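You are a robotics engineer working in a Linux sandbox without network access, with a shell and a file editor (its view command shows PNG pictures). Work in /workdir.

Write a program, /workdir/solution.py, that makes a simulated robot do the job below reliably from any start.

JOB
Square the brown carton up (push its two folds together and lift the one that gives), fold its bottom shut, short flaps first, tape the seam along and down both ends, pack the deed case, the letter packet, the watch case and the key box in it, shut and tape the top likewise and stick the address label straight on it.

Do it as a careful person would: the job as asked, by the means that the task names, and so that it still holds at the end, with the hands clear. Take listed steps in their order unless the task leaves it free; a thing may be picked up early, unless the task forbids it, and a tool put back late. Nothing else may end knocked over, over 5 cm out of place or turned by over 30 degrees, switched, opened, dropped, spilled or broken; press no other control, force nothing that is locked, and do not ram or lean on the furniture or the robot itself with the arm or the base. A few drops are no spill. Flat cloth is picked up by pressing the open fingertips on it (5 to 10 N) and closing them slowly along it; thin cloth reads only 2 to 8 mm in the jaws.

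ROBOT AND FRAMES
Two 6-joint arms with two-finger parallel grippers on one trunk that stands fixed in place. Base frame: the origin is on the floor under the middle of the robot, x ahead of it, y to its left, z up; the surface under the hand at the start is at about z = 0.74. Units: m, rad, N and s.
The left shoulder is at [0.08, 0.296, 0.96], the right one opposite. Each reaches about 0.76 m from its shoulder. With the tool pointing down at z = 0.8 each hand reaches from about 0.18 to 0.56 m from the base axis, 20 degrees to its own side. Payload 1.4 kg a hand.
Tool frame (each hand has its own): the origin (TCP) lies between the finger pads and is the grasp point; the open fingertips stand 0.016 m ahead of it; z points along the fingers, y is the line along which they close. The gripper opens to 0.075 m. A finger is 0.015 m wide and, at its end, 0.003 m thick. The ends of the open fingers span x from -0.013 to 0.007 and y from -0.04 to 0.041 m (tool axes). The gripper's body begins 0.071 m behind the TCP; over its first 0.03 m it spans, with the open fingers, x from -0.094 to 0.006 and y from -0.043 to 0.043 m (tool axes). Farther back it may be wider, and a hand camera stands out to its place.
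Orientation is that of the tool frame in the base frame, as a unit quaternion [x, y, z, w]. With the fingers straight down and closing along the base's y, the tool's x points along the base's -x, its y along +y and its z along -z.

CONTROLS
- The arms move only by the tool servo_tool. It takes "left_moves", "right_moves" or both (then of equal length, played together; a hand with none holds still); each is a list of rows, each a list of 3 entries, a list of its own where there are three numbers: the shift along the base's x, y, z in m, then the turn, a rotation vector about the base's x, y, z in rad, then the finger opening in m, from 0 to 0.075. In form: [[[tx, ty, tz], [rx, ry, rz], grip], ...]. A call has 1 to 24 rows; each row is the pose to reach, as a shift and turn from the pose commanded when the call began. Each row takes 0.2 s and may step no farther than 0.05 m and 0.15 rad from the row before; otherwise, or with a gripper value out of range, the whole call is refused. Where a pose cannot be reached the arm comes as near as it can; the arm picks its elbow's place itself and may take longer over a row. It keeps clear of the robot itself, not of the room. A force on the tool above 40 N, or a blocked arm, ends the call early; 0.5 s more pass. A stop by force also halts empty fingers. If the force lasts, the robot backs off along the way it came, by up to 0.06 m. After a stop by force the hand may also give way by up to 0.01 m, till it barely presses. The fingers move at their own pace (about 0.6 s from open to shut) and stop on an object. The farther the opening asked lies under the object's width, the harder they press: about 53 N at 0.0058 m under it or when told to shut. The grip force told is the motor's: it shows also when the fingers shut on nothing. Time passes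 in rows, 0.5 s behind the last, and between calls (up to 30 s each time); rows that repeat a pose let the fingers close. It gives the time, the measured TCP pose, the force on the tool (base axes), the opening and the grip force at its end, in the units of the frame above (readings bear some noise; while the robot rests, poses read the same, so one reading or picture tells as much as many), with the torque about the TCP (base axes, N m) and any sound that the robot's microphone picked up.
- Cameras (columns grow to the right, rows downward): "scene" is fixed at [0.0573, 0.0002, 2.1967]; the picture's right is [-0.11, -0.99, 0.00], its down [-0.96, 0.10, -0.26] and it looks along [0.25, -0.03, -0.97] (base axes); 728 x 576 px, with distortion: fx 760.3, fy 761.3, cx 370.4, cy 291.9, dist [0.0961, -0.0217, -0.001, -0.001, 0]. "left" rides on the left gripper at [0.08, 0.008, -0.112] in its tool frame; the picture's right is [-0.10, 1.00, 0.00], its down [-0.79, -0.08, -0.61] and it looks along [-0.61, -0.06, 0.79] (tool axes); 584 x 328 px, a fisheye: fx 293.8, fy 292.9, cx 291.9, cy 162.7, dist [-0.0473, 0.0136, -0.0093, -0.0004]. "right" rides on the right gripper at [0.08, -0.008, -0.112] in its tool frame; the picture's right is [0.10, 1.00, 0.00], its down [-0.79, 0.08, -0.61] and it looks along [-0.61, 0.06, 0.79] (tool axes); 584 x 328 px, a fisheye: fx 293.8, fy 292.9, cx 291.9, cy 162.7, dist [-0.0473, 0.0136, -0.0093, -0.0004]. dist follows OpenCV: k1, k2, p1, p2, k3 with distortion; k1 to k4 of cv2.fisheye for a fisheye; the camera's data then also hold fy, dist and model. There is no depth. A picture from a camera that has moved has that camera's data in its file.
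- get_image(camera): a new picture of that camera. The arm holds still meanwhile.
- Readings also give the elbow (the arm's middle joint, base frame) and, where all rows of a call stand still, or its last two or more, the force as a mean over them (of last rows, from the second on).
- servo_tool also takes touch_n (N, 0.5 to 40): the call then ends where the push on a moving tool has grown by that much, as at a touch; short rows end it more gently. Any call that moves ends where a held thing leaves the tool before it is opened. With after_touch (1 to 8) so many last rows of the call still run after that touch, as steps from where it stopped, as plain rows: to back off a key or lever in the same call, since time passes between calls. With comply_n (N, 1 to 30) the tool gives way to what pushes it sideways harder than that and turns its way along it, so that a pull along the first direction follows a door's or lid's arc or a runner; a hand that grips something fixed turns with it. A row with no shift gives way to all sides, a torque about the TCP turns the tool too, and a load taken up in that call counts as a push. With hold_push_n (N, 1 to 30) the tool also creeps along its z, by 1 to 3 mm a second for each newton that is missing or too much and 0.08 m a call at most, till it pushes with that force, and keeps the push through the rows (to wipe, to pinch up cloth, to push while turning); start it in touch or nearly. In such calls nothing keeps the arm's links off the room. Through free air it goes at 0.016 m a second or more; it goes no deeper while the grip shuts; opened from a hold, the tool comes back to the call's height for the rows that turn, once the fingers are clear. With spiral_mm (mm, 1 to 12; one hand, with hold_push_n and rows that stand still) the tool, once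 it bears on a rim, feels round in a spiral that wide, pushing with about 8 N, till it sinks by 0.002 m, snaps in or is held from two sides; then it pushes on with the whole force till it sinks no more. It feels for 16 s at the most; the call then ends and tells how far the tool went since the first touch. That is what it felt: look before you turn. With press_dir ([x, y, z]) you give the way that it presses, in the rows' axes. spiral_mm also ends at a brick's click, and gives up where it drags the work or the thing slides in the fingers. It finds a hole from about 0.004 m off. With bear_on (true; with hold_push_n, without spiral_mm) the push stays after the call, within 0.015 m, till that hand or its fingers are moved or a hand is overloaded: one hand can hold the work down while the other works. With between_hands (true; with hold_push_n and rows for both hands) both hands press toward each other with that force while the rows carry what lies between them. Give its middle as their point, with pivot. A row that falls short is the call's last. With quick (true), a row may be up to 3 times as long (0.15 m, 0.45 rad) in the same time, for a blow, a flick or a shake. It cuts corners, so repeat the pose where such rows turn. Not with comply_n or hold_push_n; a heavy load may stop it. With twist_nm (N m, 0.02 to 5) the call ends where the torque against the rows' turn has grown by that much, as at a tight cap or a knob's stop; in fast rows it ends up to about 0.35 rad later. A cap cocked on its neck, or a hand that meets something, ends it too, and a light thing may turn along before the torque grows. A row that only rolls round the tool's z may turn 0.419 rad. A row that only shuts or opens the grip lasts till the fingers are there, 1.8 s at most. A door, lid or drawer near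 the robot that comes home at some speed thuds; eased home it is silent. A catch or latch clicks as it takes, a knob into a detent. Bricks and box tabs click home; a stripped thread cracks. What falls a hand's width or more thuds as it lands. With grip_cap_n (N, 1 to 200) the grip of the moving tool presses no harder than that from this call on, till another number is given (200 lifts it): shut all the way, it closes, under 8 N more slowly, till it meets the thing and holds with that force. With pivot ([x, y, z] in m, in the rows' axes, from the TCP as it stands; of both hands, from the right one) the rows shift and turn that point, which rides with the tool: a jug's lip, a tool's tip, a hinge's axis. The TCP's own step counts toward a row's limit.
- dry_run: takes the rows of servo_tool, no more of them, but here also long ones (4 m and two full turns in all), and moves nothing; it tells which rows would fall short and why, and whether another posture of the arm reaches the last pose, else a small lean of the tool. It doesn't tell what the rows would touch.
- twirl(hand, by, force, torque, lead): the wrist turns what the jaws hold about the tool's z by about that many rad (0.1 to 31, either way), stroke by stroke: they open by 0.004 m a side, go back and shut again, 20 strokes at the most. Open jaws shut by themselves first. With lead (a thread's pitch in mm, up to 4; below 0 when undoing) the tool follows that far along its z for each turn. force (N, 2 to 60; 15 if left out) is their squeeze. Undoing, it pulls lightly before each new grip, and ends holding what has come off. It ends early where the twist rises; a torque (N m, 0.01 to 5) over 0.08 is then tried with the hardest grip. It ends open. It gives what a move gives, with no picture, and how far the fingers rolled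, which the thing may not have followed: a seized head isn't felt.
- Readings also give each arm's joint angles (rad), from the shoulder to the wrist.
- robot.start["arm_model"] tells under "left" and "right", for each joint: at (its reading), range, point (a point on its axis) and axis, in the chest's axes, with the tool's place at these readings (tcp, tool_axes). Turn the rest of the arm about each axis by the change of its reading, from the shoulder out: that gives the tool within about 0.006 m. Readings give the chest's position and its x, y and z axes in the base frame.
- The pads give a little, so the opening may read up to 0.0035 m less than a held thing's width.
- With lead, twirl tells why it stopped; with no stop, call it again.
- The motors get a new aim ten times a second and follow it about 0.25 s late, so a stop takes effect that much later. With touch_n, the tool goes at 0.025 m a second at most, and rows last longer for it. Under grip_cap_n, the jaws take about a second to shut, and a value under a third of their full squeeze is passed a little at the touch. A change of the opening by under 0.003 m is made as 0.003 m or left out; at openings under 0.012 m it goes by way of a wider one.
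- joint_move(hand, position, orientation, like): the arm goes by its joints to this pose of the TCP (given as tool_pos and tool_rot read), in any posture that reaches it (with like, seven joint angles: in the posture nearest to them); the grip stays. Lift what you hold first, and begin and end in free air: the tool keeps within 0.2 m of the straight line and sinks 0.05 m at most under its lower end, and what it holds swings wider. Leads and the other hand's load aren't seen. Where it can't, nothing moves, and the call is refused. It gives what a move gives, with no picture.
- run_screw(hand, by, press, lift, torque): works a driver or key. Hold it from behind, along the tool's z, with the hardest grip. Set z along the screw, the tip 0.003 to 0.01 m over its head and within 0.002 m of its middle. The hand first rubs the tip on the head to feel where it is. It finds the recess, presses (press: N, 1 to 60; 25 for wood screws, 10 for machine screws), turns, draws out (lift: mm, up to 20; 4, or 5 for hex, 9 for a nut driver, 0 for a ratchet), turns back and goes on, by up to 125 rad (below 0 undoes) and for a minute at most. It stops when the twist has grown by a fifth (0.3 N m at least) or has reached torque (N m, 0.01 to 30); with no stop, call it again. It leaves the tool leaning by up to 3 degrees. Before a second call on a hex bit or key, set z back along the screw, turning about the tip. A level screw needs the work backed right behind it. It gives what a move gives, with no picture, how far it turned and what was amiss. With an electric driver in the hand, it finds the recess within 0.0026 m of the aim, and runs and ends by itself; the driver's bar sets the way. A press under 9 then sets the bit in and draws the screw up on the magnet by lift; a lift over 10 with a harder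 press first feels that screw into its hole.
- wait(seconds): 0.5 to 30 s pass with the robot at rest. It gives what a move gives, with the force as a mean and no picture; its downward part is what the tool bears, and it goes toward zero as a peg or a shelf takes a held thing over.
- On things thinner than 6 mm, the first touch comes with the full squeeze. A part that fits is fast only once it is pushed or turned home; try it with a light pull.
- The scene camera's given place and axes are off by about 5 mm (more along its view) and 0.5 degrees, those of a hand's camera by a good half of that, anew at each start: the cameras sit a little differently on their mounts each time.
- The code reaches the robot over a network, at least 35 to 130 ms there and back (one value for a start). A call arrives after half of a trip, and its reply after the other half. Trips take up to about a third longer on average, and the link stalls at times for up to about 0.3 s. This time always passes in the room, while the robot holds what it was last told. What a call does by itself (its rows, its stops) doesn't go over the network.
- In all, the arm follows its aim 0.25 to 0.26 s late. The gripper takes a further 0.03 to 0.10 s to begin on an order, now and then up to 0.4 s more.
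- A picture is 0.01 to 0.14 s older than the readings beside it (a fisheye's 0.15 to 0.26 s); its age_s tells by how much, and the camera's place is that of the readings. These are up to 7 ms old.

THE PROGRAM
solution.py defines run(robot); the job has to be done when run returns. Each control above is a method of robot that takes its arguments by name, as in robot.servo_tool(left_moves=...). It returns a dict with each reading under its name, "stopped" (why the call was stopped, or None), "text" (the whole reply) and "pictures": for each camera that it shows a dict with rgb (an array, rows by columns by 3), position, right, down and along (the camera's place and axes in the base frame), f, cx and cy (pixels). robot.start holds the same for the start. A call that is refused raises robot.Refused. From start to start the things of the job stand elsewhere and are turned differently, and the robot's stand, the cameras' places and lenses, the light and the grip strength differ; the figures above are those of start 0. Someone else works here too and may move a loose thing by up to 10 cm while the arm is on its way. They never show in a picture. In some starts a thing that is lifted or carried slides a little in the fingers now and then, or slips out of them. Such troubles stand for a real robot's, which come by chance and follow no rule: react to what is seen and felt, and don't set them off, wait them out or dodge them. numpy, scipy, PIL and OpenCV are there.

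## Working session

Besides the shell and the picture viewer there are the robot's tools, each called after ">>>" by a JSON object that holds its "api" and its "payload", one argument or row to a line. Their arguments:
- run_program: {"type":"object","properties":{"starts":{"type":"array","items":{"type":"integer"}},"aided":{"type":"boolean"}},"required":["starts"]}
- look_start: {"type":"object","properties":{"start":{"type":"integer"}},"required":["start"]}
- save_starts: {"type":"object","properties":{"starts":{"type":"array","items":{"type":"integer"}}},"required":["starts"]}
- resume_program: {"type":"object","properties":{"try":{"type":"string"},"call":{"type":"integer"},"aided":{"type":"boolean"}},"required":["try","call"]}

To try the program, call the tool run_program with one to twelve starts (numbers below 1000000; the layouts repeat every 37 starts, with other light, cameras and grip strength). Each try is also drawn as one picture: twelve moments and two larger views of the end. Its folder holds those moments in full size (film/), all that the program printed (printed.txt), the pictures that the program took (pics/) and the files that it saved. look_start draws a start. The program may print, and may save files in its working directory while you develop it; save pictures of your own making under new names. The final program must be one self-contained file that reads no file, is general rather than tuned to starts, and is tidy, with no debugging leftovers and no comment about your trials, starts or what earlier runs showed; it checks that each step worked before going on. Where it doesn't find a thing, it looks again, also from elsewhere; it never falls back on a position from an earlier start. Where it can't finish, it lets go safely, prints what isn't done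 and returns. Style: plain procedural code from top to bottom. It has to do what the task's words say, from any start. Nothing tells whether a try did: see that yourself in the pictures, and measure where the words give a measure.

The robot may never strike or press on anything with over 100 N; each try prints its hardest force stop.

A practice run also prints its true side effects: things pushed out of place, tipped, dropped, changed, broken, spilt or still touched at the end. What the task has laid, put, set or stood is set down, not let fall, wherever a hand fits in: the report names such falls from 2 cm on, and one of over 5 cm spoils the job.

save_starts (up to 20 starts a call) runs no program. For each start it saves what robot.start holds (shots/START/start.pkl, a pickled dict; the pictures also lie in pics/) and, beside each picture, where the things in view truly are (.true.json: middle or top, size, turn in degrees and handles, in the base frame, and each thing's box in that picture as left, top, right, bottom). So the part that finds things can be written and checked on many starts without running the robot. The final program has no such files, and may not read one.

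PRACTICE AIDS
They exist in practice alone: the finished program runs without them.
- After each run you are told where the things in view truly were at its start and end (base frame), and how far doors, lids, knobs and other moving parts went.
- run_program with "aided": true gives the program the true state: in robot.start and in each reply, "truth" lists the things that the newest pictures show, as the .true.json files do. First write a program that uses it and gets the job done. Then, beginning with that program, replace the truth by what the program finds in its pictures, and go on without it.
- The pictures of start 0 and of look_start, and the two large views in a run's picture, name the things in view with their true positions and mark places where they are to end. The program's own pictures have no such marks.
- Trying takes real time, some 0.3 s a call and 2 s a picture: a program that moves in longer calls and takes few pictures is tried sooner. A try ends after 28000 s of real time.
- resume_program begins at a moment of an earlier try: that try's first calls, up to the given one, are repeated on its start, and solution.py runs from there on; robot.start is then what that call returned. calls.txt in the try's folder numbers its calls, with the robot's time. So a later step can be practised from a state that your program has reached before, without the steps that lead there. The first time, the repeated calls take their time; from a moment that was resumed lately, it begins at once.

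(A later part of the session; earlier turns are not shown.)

View /workdir/v/a.png

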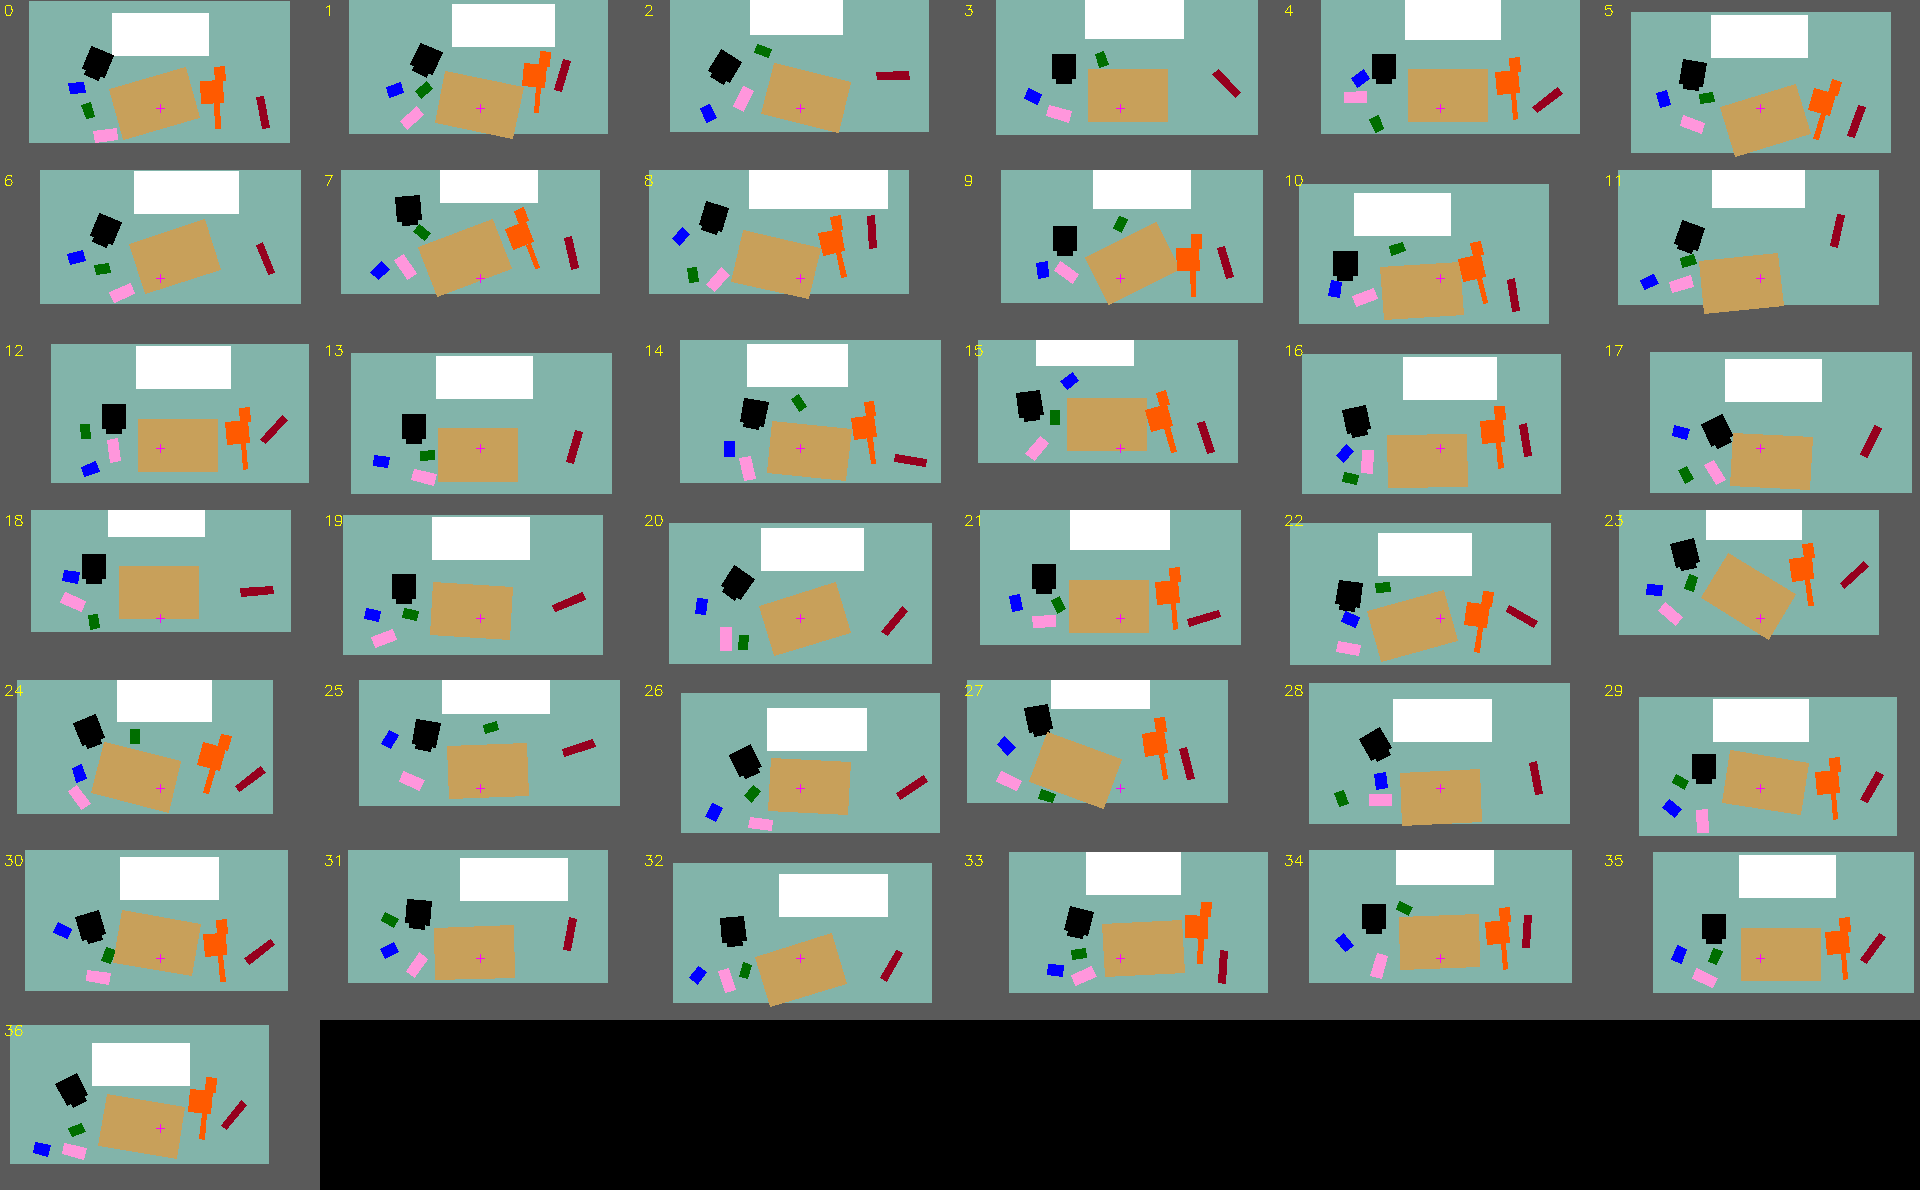

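```bash
cd /workdir; wc -l dev/src/*.py dev/*.py; cat dev/src/a_core.py
```

```text
   296 dev/src/a_core.py
    85 dev/src/b_route.py
   199 dev/src/c_see.py
   291 dev/src/d_things.py
   136 dev/src/e_carton.py
   106 dev/src/f_flaps.py
   113 dev/src/g_tape.py
    66 dev/src/h_goods.py
    10 dev/src/i_label.py
    22 dev/aim.py
    37 dev/body.py
    55 dev/calfit.py
    53 dev/calglob.py
    20 dev/calglob2.py
    43 dev/cam.py
     5 dev/ck.py
   172 dev/dv.py
    11 dev/ed.py
    35 dev/fake.py
    23 dev/gunik.py
    45 dev/kin.py
    21 dev/layouts.py
   182 dev/lib.py
    18 dev/orient.py
    12 dev/plan.py
    12 dev/reach.py
    29 dev/seq_clamp.py
    23 dev/sheet.py
    17 dev/t1.py
    27 dev/t2.py
    18 dev/t3.py
     4 dev/t4.py
    15 dev/t5.py
    16 dev/t6.py
    40 dev/world.py
  2257 total
"""Squares up the brown carton, tapes its bottom, packs it, tapes its top and labels it."""
import itertools
import re

import cv2
import numpy as np
from scipy.optimize import least_squares
from scipy.spatial.transform import Rotation

HANDS = ("left", "right")
SIDE = {"left": 1, "right": -1}
X, Y, Z = np.eye(3)
DOWN = np.diag([-1.0, 1.0, -1.0])
TABLE = 0.74
OPEN = 0.075
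TIP = np.array([-0.003, 0.0, 0.016])

JOINT_LOW = np.array([-2.583, -1.536, 0.35, -1.536, 0.035, -2.059])
JOINT_HIGH = np.array([3.019, 2.059, 3.054, 1.536, 3.107, 2.059])
STIFFNESS = np.array([290.0, 290.0, 290.0, 12.0, 13.5, 10.0])
MOUNTING_PLATE = (np.array([0.05, 0.0, 0.861]), np.eye(3), np.array([0.121, 0.425, 0.031]))

STATE = {}
ARM = {}
THINGS = {}


class Trouble(Exception):
    """A step did not work."""


class Slip(Trouble):
    """A thing has left the fingers."""


# ---------------------------------------------------------------- geometry

def unit(v):
    v = np.asarray(v, float)
    return v / np.linalg.norm(v, axis=-1, keepdims=True)


def rot(vector):
    return cv2.Rodrigues(np.asarray(vector, float))[0]


def rotvec(matrix):
    return Rotation.from_matrix(matrix).as_rotvec()


def yawed(angle):
    return rot([0, 0, angle])


def wrap(angle, period=2 * np.pi):
    return (angle + period / 2) % period - period / 2


def axes_from(z, x):
    """Axes with this z, and with x as near to the given one as may be."""
    z = unit(z)
    x = unit(x - z * np.dot(x, z))
    return np.column_stack([x, np.cross(z, x), z])


def box_corners(half):
    return np.array([[i, j, k] for i in (-1, 1) for j in (-1, 1) for k in (-1, 1)]) * half


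def box_gap(centres, radii, box):
    """How far some balls stay from a box (middle, axes, half sizes)."""
    out = np.abs((centres - box[0]) @ box[1]) - box[2]
    return (np.linalg.norm(np.maximum(out, 0), axis=1) + np.minimum(out.max(1), 0) - radii).min()


# ---------------------------------------------------------------- the arms' build

def chain(hand, q):
    """Tool position, tool axes, and a point on and the axis of each joint."""
    s = SIDE[hand]
    axes = np.array([[0, 0, -s], Y, Y, Y, [-s, 0, 0], Y], float)
    links = np.array([[0.06, 0.3 * s, 0.92], [0.02, 0, 0.04], [0, 0, 0.264], [-0.06, 0, 0.245], [0, 0, 0.074],
                      [0, 0, 0]])
    place, turn, points = np.zeros(3), np.eye(3), np.zeros((6, 3))
    for i in range(6):
        place = points[i] = place + turn @ links[i]
        turn = turn @ rot(axes[i] * q[i])
        axes[i] = turn @ axes[i]
    return place + turn @ [0.044, -0.1663 * s, 0], turn @ [[1, 0, 0], [0, 0, -s], [0, s, 0]], points, axes


def joints_for(hand, pose):
    """The joint angles that give a tool pose; None where it is too far off."""
    s = SIDE[hand]
    wrist = pose[0] - pose[1] @ [0.044, 0, 0.1663] - [0.06, 0.3 * s, 0.96]
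    swing = np.arctan2(wrist[1], wrist[0])
    local = yawed(-swing) @ pose[1]
    pitch = np.arctan2(local[0, 2], local[2, 2]) % (2 * np.pi)
    out = np.hypot(wrist[0], wrist[1]) - 0.02 - 0.074 * np.sin(pitch)
    up = wrist[2] - 0.074 * np.cos(pitch)
    upper, lower = 0.264, np.hypot(0.06, 0.245)
    cosine = (out ** 2 + up ** 2 - upper ** 2 - lower ** 2) / (2 * upper * lower)
    if abs(cosine) > 1:
        return None
    bend = np.arccos(cosine)
    shoulder = np.arctan2(out, up) - np.arctan2(lower * np.sin(bend), upper + lower * cosine)
    elbow = bend + np.arctan2(0.06, 0.245)
    return np.array([-s * swing, shoulder, elbow, wrap(pitch - shoulder - elbow),
                     np.arccos(np.clip(-s * local[1, 2], -1, 1)), np.arctan2(-s * local[1, 0], local[1, 1])])


def reach_margin(hand, pose):
    """How many radians the joints stay from their ends."""
    q = joints_for(hand, pose)
    return -1.0 if q is None else min((q - JOINT_LOW).min(), (JOINT_HIGH - q).min())


def hand_balls(opening):
    """Balls (x, y, z, radius) round fingers, gripper and camera; the first six are the fingers' ends."""
    half = opening / 2
    finger = [(-0.003, half + 0.002, 0.009, 0.007), (-0.008, half + 0.004, -0.008, 0.012),
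              (-0.018, half + 0.006, -0.028, 0.018), (-0.012, half + 0.01, -0.055, 0.018),
              (-0.044, half + 0.01, -0.052, 0.02), (-0.076, half + 0.01, -0.058, 0.018),
              (-0.012, 0.025, -0.086, 0.022), (-0.044, 0.025, -0.086, 0.022), (-0.076, 0.025, -0.086, 0.022)]
    balls = [(x, s * y, z, r) for x, y, z, r in finger for s in (-1, 1)]
    balls += [(-0.044, 0, z, 0.034) for z in (-0.115, -0.14, -0.166)]
    return np.array(balls + [(0.04, 0, -0.115, 0.018), (0.085, 0, -0.122, 0.03)])


def arm_balls(hand, pose, opening):
    """Centres and radii of balls round the hand, what it holds, the wrist and the arm."""
    balls = np.vstack([hand_balls(opening), ARM[hand]["held balls"]])
    centres, radii = pose[0] + balls[:, :3] @ pose[1].T, balls[:, 3]
    q = joints_for(hand, pose)
    if q is None:
        return centres, radii
    _, _, points, axes = chain(hand, q)
    motor = points[4] + np.outer([0.03, 0.068], axes[4] * SIDE[hand])
    links = [np.linspace(points[1], points[2], 5)[1:4], np.linspace(points[2], points[3], 6)]
    return np.vstack([centres, motor, *links]), np.r_[radii, 0.04, 0.04, [0.045] * 3, 0.05, [0.04] * 4, 0.045]


def arms_gap(one, other):
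    return (np.linalg.norm(one[0][:, None] - other[0], axis=2) - one[1][:, None] - other[1]).min()


def joint_torques(hand, q, loads):
    """What outer forces (point in the tool's frame, force) do at the joints."""
    place, turn, points, axes = chain(hand, q)
    return sum(((axes * np.cross(place + turn @ at - points, force)).sum(1) for at, force in loads), np.zeros(6))


# ---------------------------------------------------------------- moving
# A pose is (position, axes) or (position, axes, push): where the tool truly is to be, and with
# what force it is to bear on the work there. The soft joints are commanded beyond it to match.

def read_joints(hand):
    return np.array(STATE["reply"][hand + "_joint angles"])[[0, 1, 3, 4, 5, 6]]


def read_pose(hand):
    reply = STATE["reply"]
    return np.array(reply[hand + "_tool_pos"], float), Rotation.from_quat(reply[hand + "_tool_rot"]).as_matrix()


def true_pose(hand):
    place, turn, _, _ = chain(hand, read_joints(hand) + ARM[hand]["offset"])
    return place + ARM[hand]["shift"], turn


def opening_of(hand):
    return STATE["reply"][hand + "_gripper_width"]


def begin(robot):
    STATE.update({"robot": robot, "reply": robot.start, "table": {}, "table edges": np.array([[0.15, -0.85], [1.1, 0.85]])})
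    THINGS.clear()
    for hand in HANDS:
        ARM[hand] = {"sent": read_pose(hand), "aim": read_pose(hand), "opening": min(OPEN, opening_of(hand)),
                     "offset": np.zeros(6), "shift": np.zeros(3), "mount": np.zeros(6)}
        carry_nothing(hand)


def carry_nothing(hand):
    ARM[hand].update({"weight": [], "point": TIP, "held balls": np.zeros((0, 4))})


def command_for(hand, pose):
    arm = ARM[hand]
    q = joints_for(hand, (pose[0] - arm["shift"], pose[1]))
    if q is None:
        raise Trouble("a place is out of the %s arm's reach" % hand)
    loads = arm["weight"] + [(arm["point"], -np.asarray(push, float)) for push in pose[2:]]
    q = q - arm["offset"] - joint_torques(hand, q, loads) / STIFFNESS
    return chain(hand, np.clip(q, JOINT_LOW + 0.01, JOINT_HIGH - 0.01))[:2]


def between(a, b, count):
    """Poses in even steps from a (left out) to b."""
    turn = rotvec(b[1] @ a[1].T)
    pushes = [np.asarray(pose[2], float) if len(pose) > 2 else np.zeros(3) for pose in (a, b)]
    return [(a[0] + (b[0] - a[0]) * t, rot(turn * t) @ a[1], pushes[0] + (pushes[1] - pushes[0]) * t)
            for t in np.arange(1, count + 1) / count]


def steps_between(a, b, step, turn):
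    return max(1, int(np.ceil(max(np.linalg.norm(b[0] - a[0]) / step, np.linalg.norm(rotvec(b[1] @ a[1].T)) / turn))))


def play(paths, jaws=(), **options):
    """Runs lists of poses, one list a hand, side by side, while the jaws named go evenly to new openings.
    Tells whether they ran to their end or were ended by a touch."""
    rows, last = {hand: [] for hand in paths}, {hand: ARM[hand]["sent"] for hand in paths}
    for i in range(max(map(len, paths.values()))):
        ahead = {hand: command_for(hand, path[min(i, len(path) - 1)]) for hand, path in paths.items()}
        count = max(steps_between(last[hand], ahead[hand], 0.048, 0.147) for hand in paths)
        for hand in paths:
            rows[hand] += between(last[hand], ahead[hand], count)
        last = ahead
    total = max(map(len, rows.values()))
    openings = {hand: np.linspace(ARM[hand]["opening"], dict(jaws).get(hand, ARM[hand]["opening"]), total + 1)[1:]
                for hand in paths}
    for part in np.array_split(np.arange(total), -(-total // 24)):
        moves = {}
        for hand in paths:
            place, turn = ARM[hand]["sent"]
            moves[hand + "_moves"] = [[(rows[hand][i][0] - place).tolist(), rotvec(rows[hand][i][1] @ turn.T).tolist(),
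                                       float(openings[hand][i])] for i in part]
            ARM[hand]["opening"] = openings[hand][part[-1]]
        reply = STATE["reply"] = STATE["robot"].servo_tool(**moves, **options)
        if reply["stopped"]:
            for hand in paths:
                way = [ARM[hand]["sent"]] + [rows[hand][i] for i in part]
                ARM[hand].update(sent=pose_at_stop(hand, way), aim=true_pose(hand))
            if "row's line" in reply["stopped"]:
                return False
            raise (Slip if "left the tool" in reply["stopped"] else Trouble)(reply["stopped"])
        short = [hand for hand in paths if re.search(r"%s hand out of reach.*\b%d\b[ :]" % (hand, len(part)), reply["text"])]
        for hand in paths:
            ARM[hand]["sent"] = read_pose(hand) if hand in short else rows[hand][part[-1]][:2]
            ARM[hand]["aim"] = true_pose(hand)
        if short:
            raise Trouble("the %s arm fell short" % short[0])
    for hand, path in paths.items():
        ARM[hand]["aim"] = path[-1]
    return True


def motor_torques(hand):
    """What the joints bear beyond the arm's own weight."""
    place, _, points, axes = chain(hand, read_joints(hand))
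    force, torque = (np.array(STATE["reply"][hand + name]) for name in ("_force", "_ft_torque"))
    return (axes * (np.cross(place - points, force) + torque)).sum(1)


def pose_at_stop(hand, way):
    """The pose that stays commanded when a call has ended early."""
    if "row's line" not in STATE["reply"]["stopped"]:
        return read_pose(hand)
    poses = [pose[:2] for a, b in zip(way, way[1:]) for pose in between(a, b, 20)]
    return min(poses, key=lambda pose: np.linalg.norm(pose[0] - read_pose(hand)[0]))


def lines(ways, step, turn):
    paths, last = {hand: [] for hand in ways}, {hand: ARM[hand]["aim"] for hand in ways}
    for i in range(max(map(len, ways.values()))):
        ahead = {hand: way[min(i, len(way) - 1)] for hand, way in ways.items()}
        count = max(steps_between(last[hand], ahead[hand], step, turn) for hand in ways)
        for hand in ways:
            paths[hand] += between(last[hand], ahead[hand], count)
        last = ahead
    return paths


def move(ways, step=0.03, turn=0.12, **options):
    """Goes in straight lines through the given poses, the hands in step."""
    return play(lines(ways, step, turn), **options)


def shifted(pose, by, push=(0, 0, 0)):
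    return pose[0] + by, pose[1], np.asarray(push, float)


def tip_pose(point, axes, push=(0, 0, 0)):
    """The tool pose that has the fingertips at a point."""
    return point - axes @ TIP, axes, np.asarray(push, float)


def set_opening(hands, opening, **options):
    for hand in hands:
        ARM[hand]["opening"] = opening
    return play({hand: [ARM[hand]["aim"]] for hand in hands}, **options)


def pause(seconds=0.5):
    STATE["reply"] = STATE["robot"].wait(seconds=seconds)
```

```bash
cd /workdir; cat dev/src/b_route.py dev/src/c_see.py
```

```text
# ---------------------------------------------------------------- finding a free way

def other_hand(hand):
    return HANDS[1 - HANDS.index(hand)]


def gaps(hand, pose, beside=None, ignore=(), opening=None):
    """How far the arm stays from the table, the robot, the other arm (its balls) and each known thing."""
    centres, radii = balls = arm_balls(hand, pose, ARM[hand]["opening"] if opening is None else opening)
    found = [(centres[:, 2] - radii).min() - TABLE, box_gap(centres, radii, MOUNTING_PLATE) - 0.005]
    found += [box_gap(centres, radii, box) for name, thing in THINGS.items() if name not in ignore
              for box in thing["boxes"]]
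    return np.array(found + ([arms_gap(balls, beside) - 0.01] if beside else []))


def room(hand, poses, opening, ignore=("carton",)):
    """How freely the arm takes some poses: the least of its gaps and of its joints' margins."""
    least = min(0.12 * reach_margin(hand, pose) for pose in poses)
    if least < 0.005:
        return least - 0.1
    for pose in poses:
        found = gaps(hand, pose, None, ignore, opening)
        least = min(least, found[1:].min(), 3 * found[0] + 0.025)
    return least


def balls_now(hand):
    return arm_balls(hand, ARM[hand]["aim"], ARM[hand]["opening"])


def swing(hand, a, b, pace):
    """Poses along which the joints go evenly from one set of angles to another."""
    coarse = [chain(hand, q)[:2] for q in np.linspace(a, b, 7)]
    count = sum(steps_between(p, r, 0.004 * pace, 0.0135 * pace) for p, r in zip(coarse, coarse[1:]))
    return [chain(hand, q)[:2] for q in np.linspace(a, b, count // 10 + 2)[1:]]


def route(hand, goal, beside, pace):
    """A way that keeps clear of everything, through up to two halts; None if there is none."""
    start = ARM[hand]["aim"]
    first, last = joints_for(hand, start), joints_for(hand, goal)
    if last is None or arms_gap(arm_balls(hand, goal, ARM[hand]["opening"]), beside) < 0.005:
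        return None
    needed = np.minimum(np.minimum(gaps(hand, start, beside), gaps(hand, goal, beside)) - 0.003, 0.022)
    random = np.random.default_rng(0)
    ways = [[]]
    for spread in np.linspace(0.15, 0.9, 150):
        shares = np.sort(random.uniform(0, 1, random.integers(1, 3)))
        halts = [first + (last - first) * t + random.normal(0, spread, 6) * [0.6, 0.6, 0.6, 1, 1, 1] - [0, 0.2, 0.1, 0, 0, 0]
                 for t in shares]
        ways.append([np.clip(q, JOINT_LOW + 0.15, JOINT_HIGH - 0.15) for q in halts])
    ways = sorted(([first, *halts, last] for halts in ways), key=lambda w: np.linalg.norm(np.diff(w, axis=0), axis=1).sum())
    for way in ways:
        path = [pose for a, b in zip(way, way[1:]) for pose in swing(hand, a, b, pace)]
        if all((gaps(hand, pose, beside) >= needed).all() and reach_margin(hand, pose) > -0.02 for pose in path):
            return path
    return None


def travel(goals, pace=1.0):
    """Takes hands through free air to poses: at once where that is safe, else one after the other."""
    for order in (list(goals), list(goals)[::-1]):
        balls, paths = {hand: balls_now(hand) for hand in HANDS}, {}
        for hand in order:
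            paths[hand] = route(hand, goals[hand], balls[other_hand(hand)], pace)
            balls[hand] = arm_balls(hand, goals[hand], ARM[hand]["opening"])
        if all(paths.values()):
            break
    else:
        raise Trouble("there is no free way for the arm")
    together = len(paths) == 2 and all(
        arms_gap(*(arm_balls(hand, path[min(i, len(path) - 1)], OPEN) for hand, path in paths.items())) > 0.03
        for i in range(max(map(len, paths.values()))))
    for group in [paths] if together else [{hand: path} for hand, path in paths.items()]:
        play(group)


def park_pose(hand):
    return chain(hand, [1.2 * -1, -0.25, 1.9, 1.2, 1.57, 0])[:2]


def park(hands=HANDS):
    travel({hand: park_pose(hand) for hand in hands})


# ---------------------------------------------------------------- pictures
# Colours are (log red/green, log blue/green, log green), each less the table top's.

COLOURS = {
    "table": lambda r, b, v: (np.hypot(r, b) < 0.08) & (v > -1.1),
    "card": lambda r, b, v: (r > 0.24) & (r < 0.62) & (b < -0.15) & (b > -0.52) & (b < 0.25 - r),
    "tape": lambda r, b, v: (r > 0.36) & (r < 0.95) & (b < -0.52),
    "red": lambda r, b, v: (r > 0.72) & (b < -0.06) & (b > -0.35),
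    "wine": lambda r, b, v: (r > 0.6) & (b > -0.06) & (b < 0.11),
    "pink": lambda r, b, v: (r > 0.36) & (b > 0.06) & (b > 0.3 * r - 0.07) & (b < 0.7 * r) & (v > -0.6),
    "blue": lambda r, b, v: (b > 0.28) & (r < 0.25) & (r > -0.15) & (v < -0.2),
    "green": lambda r, b, v: (r < -0.04) & (b < -0.1) & (r + b < -0.2),
    "white": lambda r, b, v: (r > 0.13) & (r < 0.36) & (abs(b) < 0.14) & (v > 0.15),
    "dark": lambda r, b, v: (r > 0.1) & (r < 0.3) & (b > -0.05) & (b < 0.2) & (v < -0.25),
}


def pixel_rays(picture):
    """The direction of every pixel in the camera's axes."""
    rows, columns = np.indices(picture["rgb"].shape[:2])
    x, y = (columns - picture["cx"]) / picture["f"], (rows - picture["cy"]) / picture["fy"]
    k = picture["dist"]
    if picture["model"] == "fisheye":
        angle = radius = np.hypot(x, y) + 1e-9
        for _ in range(10):
            angle = radius / np.polyval([*k[3::-1], 1], angle ** 2)
        return np.dstack([np.sin(angle) * x / radius, np.sin(angle) * y / radius, np.cos(angle)])
    a, b = x, y
    for _ in range(10):
        r2 = a * a + b * b
        scale = np.polyval([k[4], k[1], k[0], 1], r2)
        a, b = ((x - 2 * k[2] * a * b - k[3] * (r2 + 2 * a * a)) / scale,
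                (y - k[2] * (r2 + 2 * b * b) - 2 * k[3] * a * b) / scale)
    return unit(np.dstack([a, b, np.ones_like(a)]))


def camera_pose(view, errors=None):
    """Where a picture was truly taken from, given the errors of the arm and of the camera's mount."""
    place, axes = view["given"]
    if view["camera"] == "scene":
        mount = STATE.get("scene mount", np.zeros(6)) if errors is None else errors
        return place + mount[:3], rot(mount[3:]) @ axes
    arm = ARM[view["camera"]]
    offset, shift, mount = (arm["offset"], arm["shift"], arm["mount"]) if errors is None else np.split(errors, [6, 9])
    read, true = view["tool"], chain(view["camera"], view["joints"] + offset)
    return (true[0] + shift + true[1] @ (read[1].T @ (place - read[0]) + mount[:3]),
            true[1] @ rot(mount[3:]) @ read[1].T @ axes)


def on_level(view, rays, height):
    """Where rays meet a level plane; far away if they don't."""
    place, axes = camera_pose(view)
    rays = rays @ axes.T
    return place + rays * ((height - place[2]) / np.minimum(rays[..., 2:], -1e-3))


def view_of(camera, picture):
    if ("rays", camera) not in STATE:
        STATE["rays", camera] = pixel_rays(picture)
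    view = {"camera": camera, "rays": STATE["rays", camera], "f": picture["f"],
            "given": (np.array(picture["position"], float),
                      np.column_stack([picture[name] for name in ("right", "down", "along")]))}
    if camera in HANDS:
        view.update(joints=read_joints(camera), tool=chain(camera, read_joints(camera))[:2])
    logs = np.log(cv2.GaussianBlur(picture["rgb"].astype(np.float32), (0, 0), 0.7) + 6)
    colour = np.dstack([logs[..., 0] - logs[..., 1], logs[..., 2] - logs[..., 1], logs[..., 1]])
    ground = on_level(view, view["rays"][::3, ::3], TABLE)
    sample = colour[::3, ::3][(abs(ground[..., 0] - 0.5) < 0.2) & (abs(ground[..., 1]) < 0.65)]
    sample = sample[sample[:, 2] > 3.8]
    known = STATE["table"].get(camera)
    if known is None:
        known = np.median(sample[abs(sample[:, 0] - np.percentile(sample[:, 0], 10)) < 0.05], axis=0)
    sample = sample[np.hypot(*(sample[:, :2] - known[:2]).T) < 0.06]
    if len(sample) > 400:
        known = np.r_[np.median(sample[:, :2], axis=0), np.percentile(sample[:, 2], 65)]
    STATE["table"][camera] = known
    view["colour"] = colour - known.astype(np.float32)
    return view


def look(camera):
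    return view_of(camera, STATE["robot"].get_image(camera=camera)["pictures"][camera])


def mask_of(view, *names):
    return np.any([COLOURS[name](*view["colour"].transpose(2, 0, 1)) for name in names], axis=0)


def grown(mask, pixels):
    kernel = cv2.getStructuringElement(cv2.MORPH_ELLIPSE, (2 * abs(pixels) + 1,) * 2)
    return (cv2.dilate if pixels > 0 else cv2.erode)(mask.astype(np.uint8), kernel) > 0


def within_table(points):
    """How far points lie inside the table's edges."""
    low, high = STATE["table edges"]
    return np.minimum(points[..., :2] - low, high - points[..., :2]).min(-1)


def blobs(view, mask, height, join=2):
    """The patches of a mask that lie over the table, largest first: (area, points at that height, mask)."""
    ground = on_level(view, view["rays"], height)
    mask = mask & (within_table(ground) > -0.01)
    area = abs(np.cross(np.gradient(ground, axis=0), np.gradient(ground, axis=1))[..., 2])
    count, labels = cv2.connectedComponents(grown(mask, join).astype(np.uint8))
    areas = np.bincount(labels[mask], area[mask], count)
    patches = [(areas[i], mask & (labels == i)) for i in np.argsort(-areas)[:6] if i and areas[i] > 5e-5]
    return [(size, ground[patch], patch) for size, patch in patches]


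def outline(view, inside, outside=None, level=0.13, measure=None):
    """Rays along the border between two masks, placed between the pixels by the colour's change."""
    outside = mask_of(view, "table") if outside is None else outside
    measure = (np.hypot(view["colour"][..., 0], view["colour"][..., 1]) if measure is None else measure) - level
    border = grown(inside, 3) & grown(outside, 3)
    found = []
    for down, right in ((1, 0), (0, 1)):
        height, width = border.shape[0] - down, border.shape[1] - right
        a, b = measure[:height, :width], measure[down:, right:]
        at = border[:height, :width] & border[down:, right:] & (a * b < 0)
        share = (a[at] / (a[at] - b[at]))[:, None]
        found.append(view["rays"][:height, :width][at] * (1 - share) + view["rays"][down:, right:][at] * share)
    found = unit(np.vstack(found))
    return found[::len(found) // 500 + 1]


def rim_edges(rays, corners):
    """For each ray, the two corners (in camera axes) of the nearest edge of a convex body's outline."""
    first, second = np.nonzero(~np.eye(len(corners), dtype=bool))
    normals = unit(np.cross(corners[first], corners[second]) + 1e-15)
    rim = np.flatnonzero((normals @ corners.T).max(1) < 1e-9)
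    nearest = rim[(rays @ normals[rim].T).argmax(1)]
    return first[nearest], second[nearest]


def fit_outlines(outlines, model, start, spread, tolerances=(16, 8, 4, 2, 1.2, 1.2)):
    """Adjusts numbers till convex bodies match outlines (view, rays). model(numbers) gives for each outline
    the camera's pose and the body's corners. Returns the numbers, each outline's misses in pixels
    and how unsure each number is."""
    def seen(numbers):
        return [(corners - pose[0]) @ pose[1] for pose, corners in model(numbers)]

    def misses(numbers, edges):
        return [view["f"] * (rays * unit(np.cross(corners[i], corners[j]))).sum(1)
                for (view, rays), corners, (i, j) in zip(outlines, seen(numbers), edges)]

    numbers, spread = np.array(start, float), np.asarray(spread, float)
    for tolerance in np.repeat(tolerances, 2):
        edges = [rim_edges(rays, corners) for (_, rays), corners in zip(outlines, seen(numbers))]
        miss = np.concatenate(misses(numbers, edges))
        slopes = np.column_stack([(np.concatenate(misses(numbers + 1e-5 * e, edges)) - miss) * 1e5
                                  for e in np.eye(len(numbers))])
        weighted = slopes.T * (0.1 / (tolerance ** 2 + miss ** 2) / (1 + (miss / tolerance / 2) ** 2))
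        doubt = np.linalg.inv(weighted @ slopes + np.diag(spread ** -2))
        numbers = numbers - doubt @ (weighted @ miss + (numbers - start) / spread ** 2)
    edges = [rim_edges(rays, corners) for (_, rays), corners in zip(outlines, seen(numbers))]
    return numbers, misses(numbers, edges), np.sqrt(doubt.diagonal())


def placed(corners, spot):
    """A body's corners when it stands on the table at a spot (x, y, turn)."""
    return corners @ yawed(spot[2]).T + [spot[0], spot[1], TABLE]


def fit_on_table(outlines, bodies, starts, spread=(0.05, 0.05, 0.6)):
    """The best spot of a thing, one body an outline, and the share of the outlines that it explains."""
    cameras = [camera_pose(view) for view, _ in outlines]
    fits = [fit_outlines(outlines, lambda spot: [(c, placed(b, spot)) for c, b in zip(cameras, bodies)], start, spread)
            for start in starts]
    return max(((spot, (abs(np.concatenate(miss)) < 1.5).mean()) for spot, miss, _ in fits), key=lambda fit: fit[1])


def viewing_pose(hand, eyes, target, twist=0.0, raised=0.2):
    """A free pose with the hand's camera at one of the eyes and the target clear of the fingers, or None."""
    s = SIDE[hand]
    mount = axes_from([-0.61, -0.06 * s, 0.79], np.array([-0.1 * s, 1, 0]))
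    beside = balls_now(other_hand(hand))
    for eye in np.array(eyes, float):
        choices = []
        for roll in np.arange(0, 2 * np.pi, 0.15):
            axes = axes_from(target - eye, unit([0.3, 0.5, 0.1])) @ yawed(roll) @ rot([-raised, 0, 0]) @ mount.T
            pose = (eye - axes @ [0.08, 0.008 * s, -0.112], axes)
            if reach_margin(hand, pose) > 0.12:
                choices.append((abs(joints_for(hand, pose)[5] - twist), roll, pose))
        for _, _, pose in sorted(choices):
            if gaps(hand, pose, beside, opening=OPEN).min() > 0.025:
                return pose
    return None


def look_from(hand, eyes, target, **options):
    pose = viewing_pose(hand, eyes, np.asarray(target, float), **options)
    if pose is None:
        return None
    travel({hand: pose})
    pause()
    return look(hand)
```

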